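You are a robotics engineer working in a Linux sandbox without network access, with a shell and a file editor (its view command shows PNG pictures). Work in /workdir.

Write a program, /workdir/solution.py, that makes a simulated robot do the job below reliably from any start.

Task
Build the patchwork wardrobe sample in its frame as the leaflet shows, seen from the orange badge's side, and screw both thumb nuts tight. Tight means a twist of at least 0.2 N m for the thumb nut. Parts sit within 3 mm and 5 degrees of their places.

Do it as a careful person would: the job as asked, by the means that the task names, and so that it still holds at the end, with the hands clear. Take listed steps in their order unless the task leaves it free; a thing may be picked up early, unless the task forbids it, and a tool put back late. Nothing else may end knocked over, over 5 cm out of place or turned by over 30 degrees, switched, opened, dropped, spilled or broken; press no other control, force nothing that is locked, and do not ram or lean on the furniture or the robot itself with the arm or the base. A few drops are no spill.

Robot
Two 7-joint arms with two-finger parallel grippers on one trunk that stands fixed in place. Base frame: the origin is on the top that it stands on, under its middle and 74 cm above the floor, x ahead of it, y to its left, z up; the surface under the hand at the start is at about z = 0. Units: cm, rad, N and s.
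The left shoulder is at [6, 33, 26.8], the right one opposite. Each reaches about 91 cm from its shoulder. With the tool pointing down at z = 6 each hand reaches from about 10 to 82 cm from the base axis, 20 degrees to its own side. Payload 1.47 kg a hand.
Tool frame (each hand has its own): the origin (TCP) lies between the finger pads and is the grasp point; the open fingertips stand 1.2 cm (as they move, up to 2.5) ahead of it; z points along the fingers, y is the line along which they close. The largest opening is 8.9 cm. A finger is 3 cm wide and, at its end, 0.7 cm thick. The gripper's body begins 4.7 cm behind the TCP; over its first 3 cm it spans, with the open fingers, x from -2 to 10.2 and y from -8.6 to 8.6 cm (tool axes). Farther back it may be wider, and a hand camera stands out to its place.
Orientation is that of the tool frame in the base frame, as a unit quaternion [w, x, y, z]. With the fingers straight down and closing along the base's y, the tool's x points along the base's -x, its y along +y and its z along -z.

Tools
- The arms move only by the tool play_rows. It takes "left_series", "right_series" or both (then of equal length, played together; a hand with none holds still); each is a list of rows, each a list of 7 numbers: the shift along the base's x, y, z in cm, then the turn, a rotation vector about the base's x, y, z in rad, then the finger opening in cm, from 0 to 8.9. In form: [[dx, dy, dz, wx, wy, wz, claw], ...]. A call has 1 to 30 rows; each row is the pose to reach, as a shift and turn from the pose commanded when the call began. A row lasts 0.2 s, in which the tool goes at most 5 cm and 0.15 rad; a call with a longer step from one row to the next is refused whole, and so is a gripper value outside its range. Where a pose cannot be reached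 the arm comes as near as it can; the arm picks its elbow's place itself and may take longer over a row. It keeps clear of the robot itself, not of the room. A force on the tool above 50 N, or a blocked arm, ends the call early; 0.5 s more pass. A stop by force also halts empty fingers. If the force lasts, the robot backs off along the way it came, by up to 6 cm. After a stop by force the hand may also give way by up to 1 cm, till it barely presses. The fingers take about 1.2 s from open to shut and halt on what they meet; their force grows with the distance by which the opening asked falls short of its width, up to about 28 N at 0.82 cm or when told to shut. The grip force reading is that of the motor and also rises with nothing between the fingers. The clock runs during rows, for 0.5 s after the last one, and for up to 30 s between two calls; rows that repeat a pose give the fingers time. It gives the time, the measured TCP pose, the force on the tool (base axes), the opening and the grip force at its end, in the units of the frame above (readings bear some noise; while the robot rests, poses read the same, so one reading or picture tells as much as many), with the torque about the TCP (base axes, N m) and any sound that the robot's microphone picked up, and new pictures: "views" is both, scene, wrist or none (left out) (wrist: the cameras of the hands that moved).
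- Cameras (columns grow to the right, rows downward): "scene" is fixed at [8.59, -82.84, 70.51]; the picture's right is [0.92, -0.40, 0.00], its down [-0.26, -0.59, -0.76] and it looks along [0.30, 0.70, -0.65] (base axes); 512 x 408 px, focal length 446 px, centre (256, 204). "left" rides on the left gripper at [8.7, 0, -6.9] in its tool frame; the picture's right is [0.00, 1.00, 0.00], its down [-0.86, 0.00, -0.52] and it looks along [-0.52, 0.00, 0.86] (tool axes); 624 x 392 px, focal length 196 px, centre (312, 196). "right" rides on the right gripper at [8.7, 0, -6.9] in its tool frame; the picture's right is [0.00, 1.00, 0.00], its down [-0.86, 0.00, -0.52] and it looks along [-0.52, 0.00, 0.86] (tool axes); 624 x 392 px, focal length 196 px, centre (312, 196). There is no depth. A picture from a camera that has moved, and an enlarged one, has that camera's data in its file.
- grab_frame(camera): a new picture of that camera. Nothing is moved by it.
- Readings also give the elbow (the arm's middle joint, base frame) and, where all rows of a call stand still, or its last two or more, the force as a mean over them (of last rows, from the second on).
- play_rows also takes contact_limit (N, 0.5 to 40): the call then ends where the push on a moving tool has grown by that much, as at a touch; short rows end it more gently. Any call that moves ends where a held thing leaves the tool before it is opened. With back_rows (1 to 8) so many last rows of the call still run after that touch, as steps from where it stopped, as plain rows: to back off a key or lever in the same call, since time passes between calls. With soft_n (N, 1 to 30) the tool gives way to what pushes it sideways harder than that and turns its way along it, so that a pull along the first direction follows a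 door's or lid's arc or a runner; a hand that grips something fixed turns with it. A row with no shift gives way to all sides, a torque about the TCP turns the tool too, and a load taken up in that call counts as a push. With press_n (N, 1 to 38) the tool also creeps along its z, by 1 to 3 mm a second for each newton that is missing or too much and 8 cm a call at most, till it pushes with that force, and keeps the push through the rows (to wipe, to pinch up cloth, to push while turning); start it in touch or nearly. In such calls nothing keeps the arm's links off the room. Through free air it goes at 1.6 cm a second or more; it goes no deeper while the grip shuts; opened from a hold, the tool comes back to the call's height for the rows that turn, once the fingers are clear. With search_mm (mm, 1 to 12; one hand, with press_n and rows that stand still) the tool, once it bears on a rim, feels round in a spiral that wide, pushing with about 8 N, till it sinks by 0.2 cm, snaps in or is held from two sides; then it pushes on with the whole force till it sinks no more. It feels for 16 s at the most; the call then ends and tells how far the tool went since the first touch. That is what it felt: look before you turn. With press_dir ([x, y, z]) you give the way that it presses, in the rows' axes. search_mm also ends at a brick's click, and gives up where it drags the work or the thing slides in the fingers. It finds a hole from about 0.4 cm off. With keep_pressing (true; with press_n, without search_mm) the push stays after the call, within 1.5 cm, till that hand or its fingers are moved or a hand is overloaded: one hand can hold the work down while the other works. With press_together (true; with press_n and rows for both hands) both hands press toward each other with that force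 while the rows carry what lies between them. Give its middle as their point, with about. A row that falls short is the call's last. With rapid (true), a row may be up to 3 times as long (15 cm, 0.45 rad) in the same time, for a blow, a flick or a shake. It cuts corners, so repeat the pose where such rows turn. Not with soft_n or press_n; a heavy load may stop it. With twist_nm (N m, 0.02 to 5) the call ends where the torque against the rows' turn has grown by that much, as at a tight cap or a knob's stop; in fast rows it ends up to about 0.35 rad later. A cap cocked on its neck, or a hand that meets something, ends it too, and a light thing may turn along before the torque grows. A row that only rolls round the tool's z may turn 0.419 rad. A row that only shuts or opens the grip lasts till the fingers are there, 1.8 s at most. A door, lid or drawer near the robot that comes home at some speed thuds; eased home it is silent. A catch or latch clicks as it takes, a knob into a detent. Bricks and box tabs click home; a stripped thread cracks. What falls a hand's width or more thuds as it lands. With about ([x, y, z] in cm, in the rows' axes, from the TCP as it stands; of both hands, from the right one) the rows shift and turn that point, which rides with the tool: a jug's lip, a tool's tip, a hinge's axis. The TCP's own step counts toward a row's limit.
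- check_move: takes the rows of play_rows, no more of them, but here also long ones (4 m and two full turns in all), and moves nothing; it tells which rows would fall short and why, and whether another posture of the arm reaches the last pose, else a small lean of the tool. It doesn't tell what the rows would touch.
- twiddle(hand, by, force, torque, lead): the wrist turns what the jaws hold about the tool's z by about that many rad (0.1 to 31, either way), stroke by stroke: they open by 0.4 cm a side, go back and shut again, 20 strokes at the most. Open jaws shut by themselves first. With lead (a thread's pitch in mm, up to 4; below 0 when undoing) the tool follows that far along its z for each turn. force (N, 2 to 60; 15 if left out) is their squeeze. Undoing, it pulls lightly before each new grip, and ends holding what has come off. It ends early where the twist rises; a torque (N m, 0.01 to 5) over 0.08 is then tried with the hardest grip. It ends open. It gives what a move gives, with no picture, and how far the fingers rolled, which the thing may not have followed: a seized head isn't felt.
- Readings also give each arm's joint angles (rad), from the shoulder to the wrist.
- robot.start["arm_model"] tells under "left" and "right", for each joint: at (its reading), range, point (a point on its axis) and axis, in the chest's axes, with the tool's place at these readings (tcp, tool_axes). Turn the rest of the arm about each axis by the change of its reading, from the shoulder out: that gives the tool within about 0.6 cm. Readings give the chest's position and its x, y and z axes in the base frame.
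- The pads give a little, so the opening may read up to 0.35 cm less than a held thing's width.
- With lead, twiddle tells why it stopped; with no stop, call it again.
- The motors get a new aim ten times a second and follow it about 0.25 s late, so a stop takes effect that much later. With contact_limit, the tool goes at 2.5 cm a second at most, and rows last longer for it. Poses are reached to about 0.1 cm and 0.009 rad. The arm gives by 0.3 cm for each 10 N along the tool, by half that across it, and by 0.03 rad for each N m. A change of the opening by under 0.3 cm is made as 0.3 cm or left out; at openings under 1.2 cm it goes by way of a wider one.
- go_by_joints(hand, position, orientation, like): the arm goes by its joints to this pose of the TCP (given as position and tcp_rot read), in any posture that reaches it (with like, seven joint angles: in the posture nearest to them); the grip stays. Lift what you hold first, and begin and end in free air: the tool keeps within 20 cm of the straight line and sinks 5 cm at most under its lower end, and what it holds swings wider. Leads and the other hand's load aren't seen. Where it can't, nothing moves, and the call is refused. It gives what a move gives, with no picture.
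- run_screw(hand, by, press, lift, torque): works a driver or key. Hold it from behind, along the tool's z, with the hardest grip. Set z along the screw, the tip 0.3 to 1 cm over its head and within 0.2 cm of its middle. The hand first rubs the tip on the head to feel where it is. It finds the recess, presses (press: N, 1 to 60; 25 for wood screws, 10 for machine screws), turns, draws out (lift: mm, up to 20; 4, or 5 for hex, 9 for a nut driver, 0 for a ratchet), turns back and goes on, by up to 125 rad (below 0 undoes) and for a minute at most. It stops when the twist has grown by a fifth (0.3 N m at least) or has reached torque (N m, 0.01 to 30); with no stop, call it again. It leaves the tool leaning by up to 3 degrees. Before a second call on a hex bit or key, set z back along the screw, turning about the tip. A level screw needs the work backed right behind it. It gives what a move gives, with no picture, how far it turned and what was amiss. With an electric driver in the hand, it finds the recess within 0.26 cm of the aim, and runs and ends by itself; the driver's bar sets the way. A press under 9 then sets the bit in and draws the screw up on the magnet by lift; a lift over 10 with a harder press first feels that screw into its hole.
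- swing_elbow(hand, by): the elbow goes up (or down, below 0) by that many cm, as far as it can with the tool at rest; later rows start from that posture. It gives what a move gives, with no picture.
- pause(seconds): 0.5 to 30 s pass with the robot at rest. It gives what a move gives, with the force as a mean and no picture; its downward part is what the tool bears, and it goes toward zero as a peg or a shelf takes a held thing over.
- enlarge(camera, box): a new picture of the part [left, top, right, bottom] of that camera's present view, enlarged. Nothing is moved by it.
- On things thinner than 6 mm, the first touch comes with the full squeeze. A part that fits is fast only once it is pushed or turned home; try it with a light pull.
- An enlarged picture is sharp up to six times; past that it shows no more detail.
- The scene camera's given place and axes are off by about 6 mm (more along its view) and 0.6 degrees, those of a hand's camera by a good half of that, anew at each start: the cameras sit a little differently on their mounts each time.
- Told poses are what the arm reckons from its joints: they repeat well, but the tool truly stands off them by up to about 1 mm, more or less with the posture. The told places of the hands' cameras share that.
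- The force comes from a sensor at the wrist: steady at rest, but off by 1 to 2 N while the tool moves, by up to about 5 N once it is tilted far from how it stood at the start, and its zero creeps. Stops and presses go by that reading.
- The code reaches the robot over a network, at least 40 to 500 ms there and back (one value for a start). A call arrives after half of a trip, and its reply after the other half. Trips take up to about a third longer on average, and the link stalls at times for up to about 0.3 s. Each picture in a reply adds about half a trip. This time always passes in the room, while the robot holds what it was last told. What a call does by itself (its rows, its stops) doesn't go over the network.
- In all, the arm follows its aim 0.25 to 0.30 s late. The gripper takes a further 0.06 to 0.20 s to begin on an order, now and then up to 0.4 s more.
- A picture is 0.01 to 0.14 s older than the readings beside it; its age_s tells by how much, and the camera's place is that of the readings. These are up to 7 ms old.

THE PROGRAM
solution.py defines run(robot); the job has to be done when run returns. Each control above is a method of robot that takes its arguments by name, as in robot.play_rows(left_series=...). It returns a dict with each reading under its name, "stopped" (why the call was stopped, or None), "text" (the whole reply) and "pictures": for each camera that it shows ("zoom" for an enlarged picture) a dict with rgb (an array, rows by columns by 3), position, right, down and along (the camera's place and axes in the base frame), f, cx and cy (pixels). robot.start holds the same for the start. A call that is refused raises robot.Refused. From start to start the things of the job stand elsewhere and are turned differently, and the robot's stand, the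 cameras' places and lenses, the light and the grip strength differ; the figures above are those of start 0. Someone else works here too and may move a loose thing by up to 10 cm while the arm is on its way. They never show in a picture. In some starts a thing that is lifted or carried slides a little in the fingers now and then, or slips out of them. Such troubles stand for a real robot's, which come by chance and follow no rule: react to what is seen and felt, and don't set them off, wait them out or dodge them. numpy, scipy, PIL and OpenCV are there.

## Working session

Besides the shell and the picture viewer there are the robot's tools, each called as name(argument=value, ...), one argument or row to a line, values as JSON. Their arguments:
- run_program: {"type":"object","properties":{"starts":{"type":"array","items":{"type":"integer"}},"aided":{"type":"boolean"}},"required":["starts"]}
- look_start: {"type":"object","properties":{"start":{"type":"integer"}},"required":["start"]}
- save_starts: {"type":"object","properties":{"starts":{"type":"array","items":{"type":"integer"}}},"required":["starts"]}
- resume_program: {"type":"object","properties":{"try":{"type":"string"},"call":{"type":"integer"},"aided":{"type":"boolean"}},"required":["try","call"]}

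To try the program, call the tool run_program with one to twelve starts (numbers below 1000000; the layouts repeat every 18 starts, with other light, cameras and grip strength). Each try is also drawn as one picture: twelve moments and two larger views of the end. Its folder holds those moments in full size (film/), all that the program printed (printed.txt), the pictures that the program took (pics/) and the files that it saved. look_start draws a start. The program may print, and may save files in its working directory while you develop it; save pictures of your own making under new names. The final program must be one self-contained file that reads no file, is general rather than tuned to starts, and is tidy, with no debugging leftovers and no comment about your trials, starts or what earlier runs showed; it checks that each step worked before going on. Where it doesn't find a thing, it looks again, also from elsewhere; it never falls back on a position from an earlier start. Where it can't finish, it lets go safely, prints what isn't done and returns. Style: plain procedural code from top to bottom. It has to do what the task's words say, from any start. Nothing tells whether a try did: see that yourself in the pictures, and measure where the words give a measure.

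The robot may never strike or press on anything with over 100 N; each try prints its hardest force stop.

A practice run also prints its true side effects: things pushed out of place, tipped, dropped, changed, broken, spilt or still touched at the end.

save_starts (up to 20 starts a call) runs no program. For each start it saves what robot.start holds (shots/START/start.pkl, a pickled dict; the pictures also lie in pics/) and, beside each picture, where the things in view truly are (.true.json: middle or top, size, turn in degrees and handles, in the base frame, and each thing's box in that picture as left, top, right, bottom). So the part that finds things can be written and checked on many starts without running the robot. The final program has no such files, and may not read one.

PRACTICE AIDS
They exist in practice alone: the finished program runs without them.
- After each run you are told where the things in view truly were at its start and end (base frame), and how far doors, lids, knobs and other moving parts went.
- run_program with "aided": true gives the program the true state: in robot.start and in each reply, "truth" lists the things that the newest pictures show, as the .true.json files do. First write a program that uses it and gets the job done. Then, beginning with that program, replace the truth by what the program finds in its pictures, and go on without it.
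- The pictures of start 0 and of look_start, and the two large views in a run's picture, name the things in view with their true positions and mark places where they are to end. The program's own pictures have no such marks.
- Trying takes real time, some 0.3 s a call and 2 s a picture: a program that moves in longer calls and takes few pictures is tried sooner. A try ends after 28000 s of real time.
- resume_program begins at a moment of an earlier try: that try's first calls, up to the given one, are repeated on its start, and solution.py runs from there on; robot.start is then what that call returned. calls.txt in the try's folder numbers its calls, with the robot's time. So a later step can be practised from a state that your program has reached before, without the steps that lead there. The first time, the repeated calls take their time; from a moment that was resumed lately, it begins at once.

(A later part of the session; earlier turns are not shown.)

```bash
cd /workdir && cat src/m_right.py; cat t54.py; cat t40.py
```

```text
# ---------------------------------------------------------------- setting a fallen part upright again

LEANS = (0, 0.3, -0.3, 0.55, -0.55, -0.8, -1.0)    # about the tool's y; the camera limits them one way


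def faces_up(part):
    """The turns of a part's axes that put z through a face that looks up."""
    return [face for face in FACES.as_matrix().round() if (part["pose"][1] @ face)[2, 2] > 0.5]


def grips_on_fallen(part, leans, by_ends=False):
    """Grips over whichever faces of a part look up, at several places along them."""
    kind, grips = part["kind"], []
    for face in faces_up(part):
        length, width, _ = np.abs(SIZE[kind] @ face)
        offsets = (0, 2.3, -2.3, 3.8, -3.8) + (5.2, -5.2, 6.2, -6.2) * by_ends if length > 10 else (0,)
        grips += [grip_on(kind, offset, lean, 0, face, shallow)
                  for offset in offsets for lean in leans for shallow in (0, 0.3) if width < 7.5]
    return grips


def grips_on_nut(part):
    """Grips across a fallen nut's knob or hub, whose middle comes just inside the pads, so that the hand can lean."""
    grips, knob, hub = [], [(0.575, 2.6, inside) for inside in (0.4, 0.2, 0.05)], (1.4, 1.6, 0.12)
    upward = part["pose"][1][2]
    for tilt, bearing, lean in product((0, np.pi / 2, np.pi), (0, np.pi), (0, 0.25, -0.25, 0.5, -0.5)):
        face = turn(np.arctan2(upward[1], upward[0]) * UP) @ turn([0, tilt, 0])
        axes = face @ turn([0, lean, 0]) @ pointing_down(bearing)
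        holds = knob + [hub] * (tilt == np.pi and lean == 0) if face[:, 2] @ upward > 0.5 else []
        for (level, width, inside), aside in product(holds, (0, 0.45, -0.45, 0.9, -0.9)):
            pose = -level * UP - axes @ [aside, 0, FINGERTIP - inside], axes
            grips.append(dict(width=width, opening=width + 0.7 + 1.75 * inside, coming=pose, holding=pose,
                              by_top=False, depth=2.0, cost=0.3 * abs(aside) + 4 * (0.4 - inside)))
    return grips


def meetings(way, step):
    """How the other hand can take a part over by its top: its grip, and the part's pose in the air; the best first."""
    giver, taker, kind = way["hand"], OTHER[way["hand"]], step[0]
    giving, found = posed(hand_shape(way["opening"]), way["holding"]), []
    faces = [np.diag(signs) for signs in ([1, 1, 1], [-1, -1, 1], [1, -1, -1], [-1, 1, -1])]
    for face, offset in product(faces[:2], [0]) if kind == "stile" else product(faces, [1.2, -1.2, 2.3, -2.3]):
        grip = grip_on(kind, offset, face=face)
        one, other = way["holding"][1][:, 2], grip["holding"][1][:, 2]
        room = min(cdist(giving, posed(hand_shape(grip["opening"]), backed(grip["holding"], back))).min()
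                   for back in (0, 3, 6))
        if abs(one @ other) > 0.6 or room < 1.2:
            continue
        across, down = ((one + s * other) / np.linalg.norm(one + s * other) for s in (-1, 1))
        for yaw, place in product((0, 0.4, -0.4), ([28, 0, 36], [36, 0, 38])):
            side = heading(yaw - SIDE[giver] * np.pi / 2)
            axes = np.column_stack([side, -UP, np.cross(side, -UP)]) @ [across, down, np.cross(across, down)]
            pose = place - axes @ (way["holding"][0] + grip["holding"][0]) / 2, axes
            tools = (giver, compose(pose, way["holding"])), (taker, compose(pose, grip["holding"]))
            if all(in_reach(hand, *tool) for hand, tool in tools):
                cost = sum(strain(hand, tool) + 0.1 * wrist_roll(hand, *tool) ** 2 for hand, tool in tools)
                taken = dict(grip_on(kind, offset), hand=taker, part=way["part"], step=step)
                found.append((cost + 2 / min(room, 3) + grip["cost"], grip, taken, pose))
    return [option[1:] for option in sorted(found, key=lambda option: option[0])]


def stile_seats(way):
    """The free sockets that a hand can bring a stile to, each with its step."""
    return [(step, seat) for step in next_steps() for seat in seats(way["hand"], step)
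            if all(in_reach(way["hand"], *pose) for pose in before_seat(way, seat))]


def plan_hand_over(step, part):
    """A plan to take a lying part as it lies and to pass it to the other hand, or None."""
    grips = [grip for grip in grips_on_fallen(part, LEANS[:3]) if step[0] != "nut" and not grip["by_top"]]
    for way in ways_to_take(part, grips)[:30]:
        options = meetings(way, step)
        if options and (step[0] != "stile" or stile_seats(options[0][1])) and can_take(way):
            return dict(way, step=step, then=hand_over)
    return None


def hand_over(plan):
    """Holds the part up for the other hand, which takes it by its top and brings it on."""
    giver, taker, kind = plan["hand"], OTHER[plan["hand"]], plan["step"][0]
    relax(taker)
    for grip, taken, pose in meetings(plan, plan["step"]):
        take = compose(pose, grip["holding"])
        if can_carry(tool_for(pose)):
            carry(tool_for(pose))
            if can_follow(taker, route(taker, state["aim"][taker], backed(take, HOVER), 33.0) + [take]):
                break
    else:
        raise Trouble("the hands cannot meet")
    state["claw"][taker] = grip["opening"] + 0.6
    travel(taker, backed(take, HOVER))
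    check_grip()
    pictures = zoom_pictures(taker, corners_of(kind, pose, 1.5))
    tip = backed(measured(giver), 0.5 - fingertip(plan["width"]))
    sags = [compose(compose(tip, (0 * UP, turn([0, sag, 0]))), compose(inverse(tip), pose))
            for sag in (0, 0.1, -0.1, 0.2, -0.2)]
    fits = [fit_pose(pictures, kind, guess, 0.5, 0.04) for guess in sags]
    seen, share = max(fits, key=lambda fit: fit[1])
    print("! OVER", kind, ((seen[0] - pose[0]) @ pose[1]).round(2), turn_vector(pose[1].T @ seen[1]).round(2), np.round([f[1] for f in fits], 2))  # DEV
    check(share > 0.4, f"the {kind} is not seen clearly in the other hand")
    take = compose(seen, grip["holding"])
    move(taker, *backed(take, 1.5 + GRIP_DEPTH[kind]))
    stopped = move(taker, *take, step=0.4, rest=1, contact_limit=6.0) or set_claw(taker, 0.0)
    print("  over", stopped, state["reply"][taker + "_wrist_force"], state["reply"][giver + "_wrist_force"], finger_gap(taker))  # DEV
    if stopped or abs(finger_gap(taker) - grip["width"]) > 0.4:
        set_claw(taker, grip["opening"] + 0.6)
        move(taker, *backed(take, HOVER))
        raise Trouble(f"the {taker} hand did not get hold of the {kind}")
    let_go(HOVER)
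    state["held"] = dict(taken, pose=inverse(taken["holding"]))
    park(giver)
    if kind == "stile":
        for step, seat in stile_seats(taken):
            if can_carry(*before_seat(taken, seat)):
                return set_in(dict(taken, step=step, seat=seat))
        raise Trouble("the stile cannot be brought to a socket")
    return put_down(taken)


def laid_axes(way, lean=0.0):
    """The held part's axes when the tool leans by that much."""
    return turn([0, lean, 0]) @ pointing_down(0) @ way["holding"][1].T


def tipping_cost(way, lean):
    """A price for letting a nut go with the tool at this lean: low if it is near upright and near the table."""
    axes = laid_axes(way, lean)
    fingers = posed(hand_shape(way["opening"]), way["holding"]) @ axes[2]
    return 0.3 * max((part_shape("nut") @ axes[2]).min() + 0.3 - fingers.min(), 0) - axes[2, 2]


def lay_down(plan):
    """Lays the held part on a handy spot; a nut is tipped as far toward upright as the hand can lean."""
    if plan["part"]["kind"] == "nut":
        leans = sorted(LEANS, key=lambda lean: tipping_cost(plan, lean))
    else:
        leans = [max(LEANS, key=lambda lean: np.abs(laid_axes(plan, lean)[2]).max())]
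    poses = (pose for lean in leans for pose in islice(free_poses(plan["part"], laid_axes(plan, lean)), 150))
    pose = lower_onto_table(poses)
    state["lost"] = plan["part"], pose[0]


def plan_lay_down(step, part):
    """A plan to take a fallen part in any way and to lay it on a handy spot, or None."""
    if step[0] == "nut":
        ways = ways_to_take(part, grips_on_nut(part))
        ways.sort(key=lambda way: way["cost"] + 8 * min(tipping_cost(way, lean) for lean in LEANS))
    else:
        ways = ways_to_take(part, grips_on_fallen(part, LEANS[:5], step[0] in PANELS))
    return next((dict(way, step=step, then=lay_down) for way in ways if can_take(way)), None)


def pulls_on(part, lengths):
    """The drags of these lengths, as (price, shift, overshoot, parts shoved); cheap ones end at an open, handy place.

    Loose parts in the way are shoved on by the overshoot, from which the part comes back to lie clear of them.
    What lies down between a rack's ribs can only go along them.
    """
    points, pulls = posed(part_shape(part["kind"]), part["pose"]), []
    landed = points - points[:, 2].min() * UP
    loose = [other for other in state["parts"] if other is not part and other["rest"] in ("table", "fallen")]
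    fixed = obstacles(part, *loose)
    wedged = min(clearance(points, fixed), 0)
    along_ribs = [rack[1] + back for rack in state["racks"] if clearance(points, [rack]) < -0.3 for back in (0, np.pi)]
    for length, angle, further in product(lengths, along_ribs or np.arange(16) * np.pi / 8, (0.0, 3.0)):
        pull, overshoot = length * heading(angle), further * heading(angle)
        swept = np.concatenate([points + share * (pull + overshoot) for share in np.linspace(0.1, 1, 10)])
        shoved = [other for other in loose
                  if clearance(swept * [1, 1, 0], [box_round(other["kind"], other["pose"])]) < 0.1]
        if bool(shoved) == bool(further):
            middle = points.mean(0) + pull
            awkward = min(abs(polar(hand, middle)[0] - 42) for hand in HANDS) + 2 * max(18 - middle[0], 0)
            gaps = [further * abs(np.sin(angle - box_round(other["kind"], other["pose"])[1])) for other in shoved]
            room = min(clearance(landed + pull, obstacles(part, *shoved)), 3, *gaps)
            room += 0.5 * open_table(landed + pull).clip(0, 3).mean()
            jam = max(wedged - clearance(swept, fixed) - 0.1, 0)
            pulls.append((6 * jam + 0.1 * awkward + 0.2 * length * len(shoved) - room, pull, overshoot, shoved))
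    return sorted(pulls, key=lambda pull: pull[0])


def presses_on(part):
    """Ways to bear on a part's upper face, as (price, opening, pose): with shut fingers, or with one near its edge."""
    size, (position, axes), box = np.array(SIZE[part["kind"]]), part["pose"], box_round(part["kind"], part["pose"])
    face = max(FACES.as_matrix(), key=lambda face: (axes @ face)[2, 2])
    manners = [(0 * UP, 0.0)] + [(0.4 * heading(angle), 0.0) for angle in np.arange(4) * np.pi / 2]
    manners += [(lean * heading(0), 0.7) for lean in (-0.62, -0.5, 0.5, 0.62)]
    shifts = [(0, 0)] + [shift for share in (0.3, -0.3, 0.43, -0.43) for shift in ((share, 0), (0, share))
                         if part["kind"] != "nut"]
    for shift, bearing, (lean, opening) in product(shifts, box[1] + np.arange(8) * np.pi / 4, manners):
        spot = position + axes @ ((face @ [*shift, 0.5] - UP / 2) * size)
        tool = pointing_down(bearing) @ turn(lean)
        lowest = tool @ (np.sign(-tool[2].round(3)) * [1.5, -opening / 2 if opening else 0.7, 0])
        if spot[2] < 12 and not (opening and clearance((spot - 2 * lowest)[None], [box]) < 0.2):
            price = 2 * np.linalg.norm(lean) + 12 * np.sum(np.square(shift)) + opening
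            yield price, opening, backed((spot - lowest, tool), FINGERTIP)


def pushes_on(part, pull):
    """Ways to come behind a part with shut fingers, over the table, a rack or the plate, as (price, opening, pose)."""
    way, points = pull / np.linalg.norm(pull), posed(part_shape(part["kind"]), part["pose"])
    for quarter, height in product(range(4), (0.3, RIB_TOP + 0.2, PLATE_TOP + 0.3)):
        upper = points[points[:, 2] > height + 0.15]
        if len(upper) and points[:, 2].min() < height + 0.3:
            rear = upper[upper @ way < (upper @ way).min() + 1.0].mean(0)
            tip = rear + ((points @ way).min() - rear @ way - (2.2, 1.8)[quarter % 2]) * way
            axes = pointing_down(np.arctan2(way[1], way[0]) + quarter * np.pi / 2)
            yield 2 * (quarter % 2 == 0) + 0.5 * height, 0.0, backed((np.r_[tip[:2], height], axes), FINGERTIP)


def drags_on(part):
    """All ways to slide a part on, with their prices. Under a press a nut may roll, and a rack comes along."""
    racked, with_part, without = on_rack(part["kind"], part["pose"]), obstacles(), obstacles(part)
    pulls = pulls_on(part, (4.0,) if racked else (3.0, 5.0, 8.0))[:5]
    extra = 10 if racked or part["kind"] == "nut" else -4
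    starts = [(cost + extra, opening, pose, pulls, True) for cost, opening, pose in presses_on(part)]
    for pull in pulls_on(part, (6.0, 9.0, 13.0))[:20]:
        starts += [(*start, [pull], False) for start in pushes_on(part, pull[1])]
    for hand, (cost, opening, pose, choices, pressed) in product(HANDS, starts):
        cost += cost_to_reach(hand, pose, opening, without if pressed else with_part) / 2 + cost_of_failures(hand, pose)
        for price, pull, overshoot, shoved in choices if cost < np.inf else []:
            end, boxes = shifted(pose, pull + overshoot), obstacles(part, *shoved) if shoved else without
            price += cost + cost_to_reach(hand, end, opening, boxes) / 2
            if price < np.inf:
                yield price, part, hand, opening, pose, pressed, pull, overshoot, shoved


def drag_out(parts):
    """Slides one of these parts, which the fingers cannot get round, toward open table: pressing on it, or pushing."""
    drags = sorted((drag for part in parts for drag in drags_on(part)), key=lambda drag: drag[0])
    for _, part, hand, opening, pose, pressed, pull, overshoot, shoved in drags[:200]:
        ends = [pose, shifted(pose, pull + overshoot)]
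        if room_along(hand, straight(ends, 2.0), hand_shape(opening), obstacles(part, *shoved)) > 0.1:
            park(OTHER[hand])
            if can_follow(hand, route(hand, state["aim"][hand], backed(pose, HOVER), 33.0) + ends):
                break
    else:
        state["lost"] = parts[0], parts[0]["pose"][0]
        state["missed"].append((parts[0]["kind"], parts[0]["pose"]))
        raise Trouble(f"the {parts[0]['kind']} lies out of the fingers' reach")
    print("! DRAG", part["kind"], hand, opening, pose[0].round(1), pull.round(1), round(_, 1), pressed, [p["kind"] for p in shoved])  # DEV
    before = corners_of(part["kind"], part["pose"])
    state["claw"][hand], state["lost"], part["failed grips"] = opening, (part, before.mean(0) + pull), 0
    state["failed"].append((hand, pose))
    travel(hand, backed(pose, HOVER))
    measure_part(hand, part, 0)
    pose = shifted(pose, (corners_of(part["kind"], part["pose"]) - before).mean(0) * [1, 1, pressed])
    stopped = move(hand, *backed(pose, 2.0), contact_limit=6.0)
    left, _ = descend(hand, pose, 3.0, 0.6 * pressed) if not stopped else (2.0, True)
    check(left < (1.9 if pressed else 0.4), f"the hand met something on its way to the {part['kind']}")
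    for other in shoved:
        forget(other)
        state["surveyed"] = False
    force = 4.0 if on_rack(part["kind"], part["pose"]) else 7.0
    manner = dict(press_n=force, press_dir=[0.0, 0.0, -1.0], contact_limit=20.0) if pressed else dict(contact_limit=6.0)
    for shift in (pull + overshoot, -overshoot * pressed) if shoved else (pull,):
        move(hand, state["aim"][hand][0] + shift, step=0.4, **manner)
        print("!  pulled", measured(hand)[0], state["reply"][hand + "_wrist_force"], state["reply"]["stopped"])  # DEV
    move(hand, *backed(measured(hand), HOVER))
from ov import *
d,L=getlog('052_start229'); e=[e for e in L if e['tag']=='step' and e['call']<968][-1]; state.update(e['state'])
part=[p for p in state['parts'] if p['rest']=='fallen'][0]; print(part['pose'][0],state['frame'],state['racks'],state['done'][-2:])
D=sorted(drags_on(part),key=lambda d:d[0]); print(len(D))
for x in D[:4]:
    print(round(x[0],1),x[2],x[3],x[4][0].round(1),x[4][1].round(2).tolist(),x[5],x[6].round(1))
    for z in (0,5,9,10,12): print([ (i,round(room_along(x[2],[shifted(x[4],z*UP)],hand_shape(0),[b]),1)) for i,b in enumerate(obstacles(part)[:9])])
# planner on logged first steps, with and without racks
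from ov import *
import os,copy,tdev; tdev.can_take=lambda *a:True
from multiprocessing import Pool
def job(a):
    d,racks=a; t=time.time()
    S=[e for e in pickle.load(open(d+'/log.pkl','rb')) if e['tag']=='step']; state.update(copy.deepcopy(S[0]['state'])); state['racks']=[]
    if racks: find_racks()
    txt=f"{int(d.split('start')[1])%18} {racks} "; worst=0
    while next_steps():
        p=make_plan(next_steps())
        if not p: txt+=f" FAIL{next_steps()}"; break
        part,step=p['part'],p['step']; forget(part)
        if 'seat' in p:
            worst=max(worst,p['cost']); state['done'].append(step)
            if step[0]=='stile': state['empty stands'].append(part['pose'])
        else:
            pose=next(places_to_put(p,handy_poses(part,step)))
            txt+=f" [{part['kind']}{part['pose'][0][:2].round()}->{pose[0][:2].round()} {p['cost']:.1f}]"
            state['parts'].append(dict(part,pose=pose,rest='table'))
    return f"{txt} worst {worst:.1f} t {time.time()-t:.0f}"
ds={int(d.split('start')[1])%18:d for d in sorted(glob.glob('/workdir/runs/0[34]*')) if os.path.exists(d+'/log.pkl') and d.split('/')[-1][:3] in ('034','039','047')}
with Pool(os.cpu_count()) as pool:
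    for r in pool.imap(job,[(ds[k],r) for k in sorted(ds) for r in (0,1)]): print(r,flush=True)
```

```bash
cd /workdir && cp good_048.py solution.py && python3 lint.py | tail -5; grep -c "DEV" solution.py; wc -l solution.py
```

```text
unused global run
unused local run robot
{'lens': 2, 'free spots': 2, 'first parts': 2, 'first pictures': 2, 'first shift': 2, 'surveys': 2}
0
2279 solution.py
```

run_program(
  starts=[519],
)

```text
start 519: the program ran to its end; ended at 2865 s after 1308 calls; force stops 0; side effects: none; picture: runs/053_start519/film.png
truly, at the start (base frame, cm): grooved stile middle [37.4, 57.6, 10.6], turned -121.0 degrees; grooved stile middle [48.4, -18.0, 10.6], turned -115.0 degrees; tall panel middle [44.9, 44.6, 4.0], turned -89.0 degrees; trim strip middle [19.4, 20.4, 0.6], turned 35.0 degrees; medium panel middle [30.2, -14.0, 2.8], turned -88.0 degrees; trim strip middle [22.3, 11.8, 0.6], turned -9.0 degrees; low panel middle [15.5, -23.2, 1.4], turned -33.0 degrees; medium panel middle [40.1, 44.5, 2.8], turned -89.0 degrees; trim strip middle [16.2, 2.9, 0.6], turned 13.0 degrees; tall panel middle [39.8, -13.6, 4.0], turned -88.0 degrees; trim strip middle [25.0, 32.2, 0.6], turned -89.0 degrees; low panel middle [56.0, 45.7, 1.4], turned -95.0 degrees; medium panel middle [35.3, 44.4, 2.8], turned -89.0 degrees; trim strip middle [11.4, -9.8, 0.6], turned 102.0 degrees; low panel middle [54.1, 33.2, 1.4], turned -74.0 degrees; trim strip middle [52.7, 9.2, 0.6], turned -53.0 degrees
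truly, at the end (base frame, cm): grooved stile middle [40.5, 8.0, 11.6], turned 89.0 degrees; grooved stile middle [40.5, 20.0, 11.6], turned -90.0 degrees; tall panel middle [40.5, 26.0, 7.4], turned 90.0 degrees; trim strip middle [40.6, 14.0, 17.0], turned -90.0 degrees; medium panel middle [40.5, 25.9, 14.2], turned -90.0 degrees; trim strip middle [40.6, 2.1, 9.0], turned -90.0 degrees; low panel middle [40.5, 26.0, 19.0], turned 90.0 degrees; medium panel middle [40.6, 14.0, 6.2], turned -90.0 degrees; trim strip middle [40.6, 14.0, 9.0], turned 90.0 degrees; tall panel middle [40.5, 14.0, 13.0], turned -90.0 degrees; trim strip middle [40.5, 25.9, 17.0], turned -90.0 degrees; low panel middle [40.6, 14.0, 19.0], turned -90.0 degrees; medium panel middle [40.5, 2.0, 6.2], turned -90.0 degrees; trim strip middle [40.5, 2.0, 13.0], turned 90.0 degrees; low panel middle [40.5, 2.0, 11.0], turned 90.0 degrees; trim strip middle [40.5, 25.9, 11.4], turned -89.0 degrees
Mishap: the low stuck on its way down
Mishap: the medium was stopped on its way: stopped in row 3 (left hand): the held thing left the tool; the commanded pose is now the measured one
Mishap: the right hand did not get to [22.  1. 12.]: stopped in row 22 (right hand): the held thing left the tool; the commanded pose is now the measured one
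Mishap: the right hand did not get to [29.  1. 12.]: stopped in row 27 (right hand): the held thing left the tool; the commanded pose is now the measured one
Done: the wardrobe is built and both nuts are tight.
```

View /workdir/runs/053_start519/film.png

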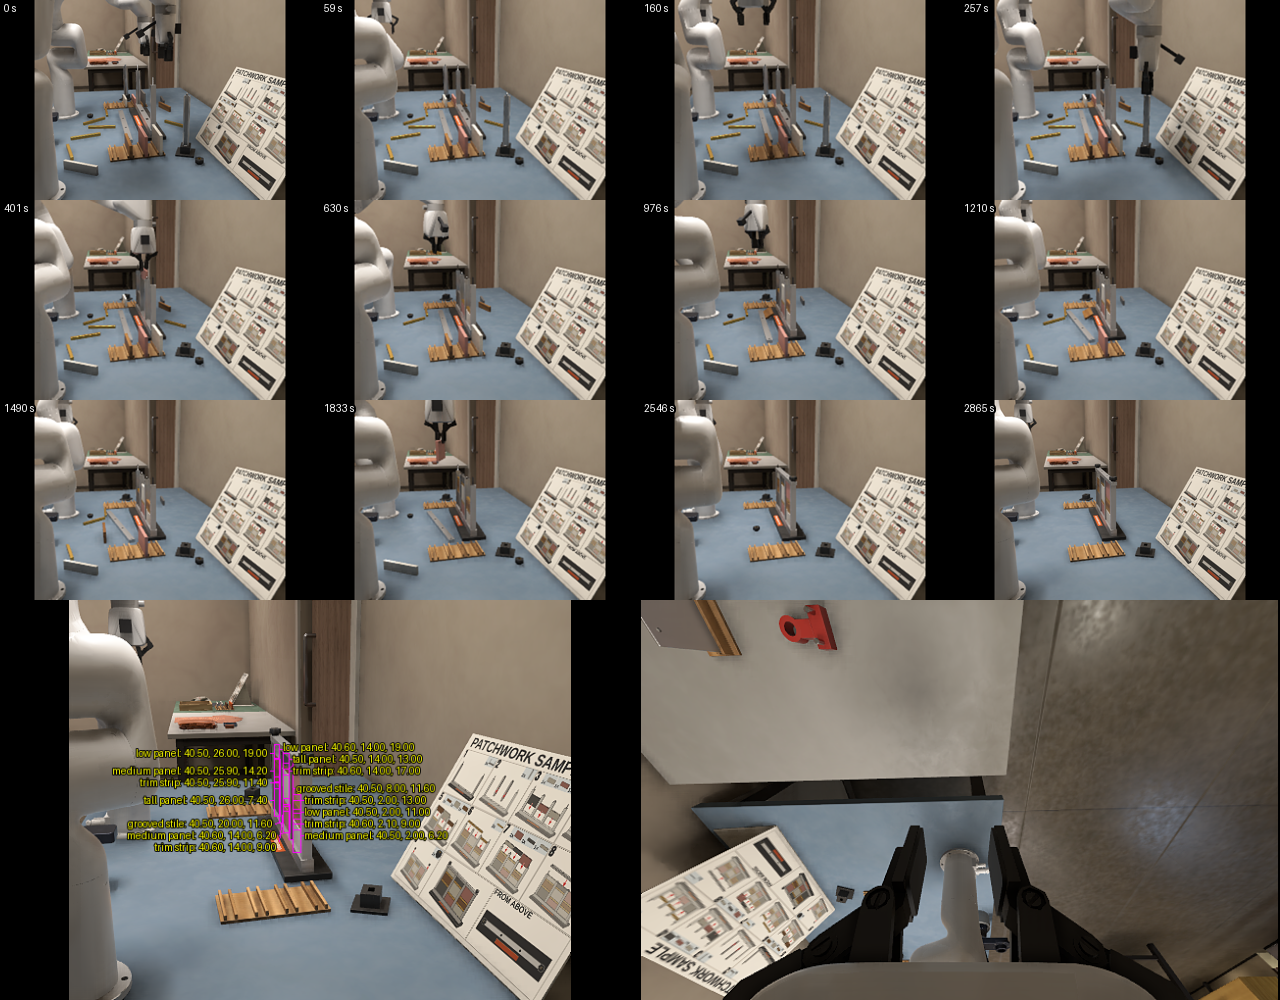

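```bash
cd /workdir && cat src/b_motion.py
```

```text
# ---------------------------------------------------------------- poses and moves

def wrap(angle):
    return (angle + np.pi) % (2 * np.pi) - np.pi


def heading(angle):
    return np.array([np.cos(angle), np.sin(angle), 0.0])


def turn(vector):
    return Rotation.from_rotvec(vector).as_matrix()


def turn_vector(matrix):
    return Rotation.from_matrix(matrix).as_rotvec()


def compose(outer, inner):
    return outer[0] + outer[1] @ inner[0], outer[1] @ inner[1]


def inverse(pose):
    return -pose[0] @ pose[1], pose[1].T


def posed(points, pose):
    return points @ pose[1].T + pose[0]


def backed(pose, distance):
    """The tool's pose drawn back along the fingers."""
    return pose[0] - distance * pose[1][:, 2], pose[1]


def shifted(pose, shift):
    return pose[0] + shift, pose[1]


def pointing_down(bearing):
    """Tool axes with the fingers straight down and the camera towards the bearing."""
    return np.column_stack([heading(bearing), heading(bearing - np.pi / 2), -UP])


def shortest_turn(start, end):
    """The least rotation vector that takes one direction into another."""
    axis = np.cross(start, end)
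    size = np.linalg.norm(axis)
    return axis / size * np.arctan2(size, start @ end) if size > 1e-9 else np.zeros(3)


def lean_and_bearing(axes):
    lean = shortest_turn(-UP, axes[:, 2])
    x = turn(-lean) @ axes[:, 0]
    return lean, np.arctan2(x[1], x[0])


def polar(hand, position):
    """Radius and azimuth of a point about the hand's shoulder."""
    d = position[:2] - SHOULDER[hand][:2]
    return np.hypot(*d), np.arctan2(d[1], d[0])


def around(hand, radius, azimuth, height):
    return SHOULDER[hand] * [1, 1, 0] + radius * heading(azimuth) + height * UP


def measured(hand):
    w, x, y, z = state["reply"][hand + "_tcp_rot"]
    return np.array(state["reply"][hand + "_position"]), Rotation.from_quat([x, y, z, w]).as_matrix()


def finger_gap(hand):
    return state["reply"][hand + "_finger_gap"]


def holding(hand):
    return bool(state["held"]) and state["held"]["hand"] == hand


def as_rows(hand, poses):
    """Rows for the poses, with turns that run on smoothly past half a turn."""
    (origin, origin_axes), rows, last = state["aim"][hand], [], np.zeros(3)
    for position, axes in poses:
        w = turn_vector(axes @ origin_axes.T)
        whole_turn = 2 * np.pi * w / max(np.linalg.norm(w), 1e-9)
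        last = min((w, w - whole_turn), key=lambda option: np.linalg.norm(option - last))
        rows.append([float(v) for v in (*(position - origin), *last, state["claw"][hand])])
    return rows


def play(hand, poses, **options):
    """Plays poses (position, axes) as rows; gives why the arm stopped short, or None."""
    for first in range(0, len(poses), 30):
        chunk = poses[first:first + 30]
        start = state["aim"][hand]
        state["reply"] = robot.play_rows(**{hand + "_series": as_rows(hand, chunk)}, **options)
        position, axes = measured(hand)
        goal, goal_axes = chunk[-1]
        error, twist = position - goal, turn_vector(axes @ goal_axes.T)
        stopped = state["reply"]["stopped"]
        if not stopped and np.linalg.norm(error) < 0.5 and np.linalg.norm(twist) < 0.04:
            state["aim"][hand] = goal + 0.15 * error, turn(0.15 * twist) @ goal_axes
            continue
        state["aim"][hand] = position, axes
        if stopped and "row's line" in stopped:
            line = straight([start] + chunk, 0.02, 0.002)
            state["aim"][hand] = min(line, key=lambda pose: np.linalg.norm(pose[0] - position))
        return stopped or FELL_SHORT
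    return None


def straight(poses, step, turn_step=0.12):
    """Poses along straight lines through the given ones, in steps no longer than asked."""
    out = []
    for (p0, axes0), (p1, axes1) in zip(poses, poses[1:]):
        w = turn_vector(axes1 @ axes0.T)
        n = int(max(np.linalg.norm(p1 - p0) / step, np.linalg.norm(w) / turn_step)) + 1
        out += [(p0 + (p1 - p0) * i / n, turn(w * i / n) @ axes0) for i in range(1, n + 1)]
    return out


def move(hand, position, axes=None, step=2.5, rest=0, **options):
    """Goes straight to a pose and rests there for some rows."""
    axes = state["aim"][hand][1] if axes is None else axes
    poses = straight([state["aim"][hand], (position, axes)], step)
    return play(hand, poses + poses[-1:] * rest, **options)


def settle(hand, pose, tries=3):
    """Goes to a pose and trims what the readings show to be left over."""
    aim = pose
    for _ in range(tries):
        move(hand, *aim)
        position, axes = measured(hand)
        error, twist = pose[0] - position, turn_vector(pose[1] @ axes.T)
        if np.linalg.norm(error[:2]) < 0.05 and np.abs(twist).max() < 0.0035:
            return
        aim = aim[0] + 0.7 * error, turn(0.7 * twist) @ aim[1]


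def set_claw(hand, opening):
    state["claw"][hand] = opening
    return play(hand, [state["aim"][hand]] * 2)


def wrist_roll(hand, position, axes):
    """The camera's bearing from the arm's outward direction; the wrist ends near half a turn."""
    return wrap(lean_and_bearing(axes)[1] - polar(hand, position)[1])


def eased_wrist(hand, share):
    """Upright tool axes that take this share of its winding out of the last joint."""
    winding = SIDE[hand] * state["reply"][hand + "_joint angles"][6]
    return pointing_down(lean_and_bearing(measured(hand)[1])[1] - share * winding)


def wrist_centre(hand, position, axes):
    outward = heading(polar(hand, position - 24.7 * axes[:, 2])[1])
    across = outward - axes[:, 2] * (outward @ axes[:, 2])
    return position - 24.7 * axes[:, 2] - 7.6 * across / np.linalg.norm(across)


def elbow_when_up(hand, pose):
    wrist = wrist_centre(hand, *pose)
    span = np.linalg.norm(wrist - SHOULDER[hand])
    way = (wrist - SHOULDER[hand]) / span
    along = np.clip((span ** 2 + 29.8 ** 2 - 35.1 ** 2) / (2 * span), -29.8, 29.8)
    above = (UP - way * way[2]) / np.hypot(*way[:2])
    return SHOULDER[hand] + along * way + np.sqrt(29.8 ** 2 - along ** 2) * above


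def beyond_table(hand, pose):
    """How far the hand, or what it holds, juts out past the table's far edge toward the wall."""
    points = np.concatenate([cube([2.8, 0, -8], [15.2, 10.4, 8]), cube([0, 0, -25], [9, 9, 0])])
    if holding(hand):
        points = np.concatenate([points, corners_of(state["held"]["part"]["kind"], state["held"]["pose"])])
    return posed(points, pose)[:, 0].max() - state["far edge"]


def in_reach(hand, position, axes):
    arm = wrist_centre(hand, position, axes) - SHOULDER[hand]
    return (15.0 < np.linalg.norm(arm) < 64.0 and np.hypot(*arm[:2]) > 11.0
            and abs(wrist_roll(hand, position, axes)) < 2.8 and beyond_table(hand, (position, axes)) < 0.5)


def highest(radius):
    """How high the TCP gets at this radius, pointing down."""
    return 2.1 + np.sqrt(max(63.5 ** 2 - (radius - 7.6) ** 2, 0))


def farthest(height):
    return 7.6 + np.sqrt(63.5 ** 2 - (height - 2.1) ** 2)


def swing(hand, corners):
    """Poses through the given ones that swing about the shoulder and keep within the wrist's range."""
    figures = [np.r_[polar(hand, p), p[2], wrist_roll(hand, p, axes), lean_and_bearing(axes)[0]]
               for p, axes in corners]
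    poses = corners[:1]
    for start, end in zip(figures, figures[1:]):
        change = end - start
        shift = np.linalg.norm(change[:3] * [1, max(start[0], end[0]), 1])
        twist = abs(change[1] + change[3]) + np.linalg.norm(change[4:])
        if shift > 0.05 or twist > 0.005:
            for t in [*np.linspace(0, 1, int(max(shift / 3.8, twist / 0.13)) + 2)[1:], 1.0]:
                radius, azimuth, height, roll, *lean = start + t * change
                pose = around(hand, radius, azimuth, height), turn(lean) @ pointing_down(azimuth + roll)
                poses.append(shifted(pose, -max(beyond_table(hand, pose) - 0.5, 0) * heading(0)))
    return straight(poses + corners[-1:], 4.8, 0.145)


def way_up(hand, pose, height):
    """The corners of the way from a pose up to a travelling height."""
    radius, azimuth = polar(hand, pose[0])
    if pose[0][2] >= height and radius <= farthest(height):
        return [pose]
    radius = max(radius, 25.0)
    upright = pointing_down(lean_and_bearing(pose[1])[1])
    return [pose, (around(hand, radius, azimuth, max(min(height, highest(radius)), pose[0][2])), upright),
            (around(hand, min(radius, farthest(height)), azimuth, height), upright)]


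def route(hand, start, end, height):
    return swing(hand, way_up(hand, start, height) + way_up(hand, end, height)[::-1])


def can_follow(hand, poses):
    """Whether the arm can follow the poses from where it is without meeting the robot itself."""
    spaced = [poses[i] for i in np.unique(np.linspace(0, len(poses) - 1, 30).round().astype(int))]
    try:
        text = robot.check_move(**{hand + "_series": as_rows(hand, spaced)})["text"]
    except robot.Refused as refusal:
        text = str(refusal)
    if "every row is in reach" not in text: print("CANNOT", hand, poses[-1][0].round(), text[text.find("("):][:70])  # DEV
    return "every row is in reach" in text


def raise_elbow(hand):
    """Swings the elbow back up where it has sunk sideways toward the work."""
    sunk = elbow_when_up(hand, measured(hand))[2] - state["reply"][hand + "_elbow"][2]
    if sunk > 4.0:
        print("ELBOW", hand, round(sunk), state["reply"][hand + "_joint angles"], end=" ")  # DEV
        state["reply"] = robot.swing_elbow(hand=hand, by=float(sunk - 0.5))
        print(round(elbow_when_up(hand, measured(hand))[2] - state["reply"][hand + "_elbow"][2]), state["reply"][hand + "_joint angles"], state["reply"]["stopped"], np.round(measured(hand)[0] - state["aim"][hand][0], 2))  # DEV


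def travel(hand, pose, height=33.0):
    """Goes up to a travelling height, across, and down to a pose; an empty arm that gets stuck unwinds itself."""
    down = way_up(hand, pose, height)[::-1]
    for corners in [way_up(hand, state["aim"][hand], height) + down[:1]] + [down] * (len(down) > 1):
        stopped = play(hand, swing(hand, [state["aim"][hand]] + corners[1:]))
        if stopped: print("SHORT", measured(hand)[0], state["reply"][hand + "_joint angles"], [l for l in state["reply"]["text"].split("\n") if len(l) > 75 and "axes" not in l])  # DEV
        if stopped == FELL_SHORT and not holding(hand) and state["aim"][hand][0][2] > 32:
            unwind(hand, SIDE[hand] * np.clip(SIDE[hand] * polar(hand, state["aim"][hand][0])[1], 0, 1.6))
        check(not stopped, f"the {hand} hand did not get to {np.round(pose[0])}: {stopped}")
        raise_elbow(hand)


def park(hand):
    """Takes the hand out to its side, clear of the work and of the other arm."""
    pose = around(hand, 42.0, 1.6 * SIDE[hand], 38.0), pointing_down(1.6 * SIDE[hand])
    if np.linalg.norm(state["aim"][hand][0] - pose[0]) > 2.0:
        travel(hand, pose)


def usual_joints(hand, azimuth):
    third = -0.42 * (SIDE[hand] * azimuth + 0.7)
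    return [-SIDE[hand] * azimuth - third, -0.2, third, 1.7, 0.0, 1.6, 0.0]


def unwind(hand, azimuth):
    """Takes the arm by its joints into its usual posture, with the hand high over the table."""
    x, y, z, w = Rotation.from_matrix(pointing_down(azimuth)).as_quat().tolist()
    state["reply"] = robot.go_by_joints(hand=hand, position=around(hand, 42.0, azimuth, 42.0).tolist(),
                                        orientation=[w, x, y, z], like=usual_joints(hand, float(azimuth)))
    state["aim"][hand] = measured(hand)
    print("UNWIND", hand, state["reply"][hand + "_joint angles"], state["reply"]["stopped"])  # DEV


def relax(hand):
    """Brings an empty arm back to its usual posture if its joints have wound away from it."""
    azimuth = polar(hand, state["aim"][hand][0])[1]
    if abs(state["reply"][hand + "_joint angles"][2] - usual_joints(hand, azimuth)[2]) > 0.7:
        travel(hand, (around(hand, 42.0, azimuth, 42.0), pointing_down(azimuth)))
        unwind(hand, azimuth)
```

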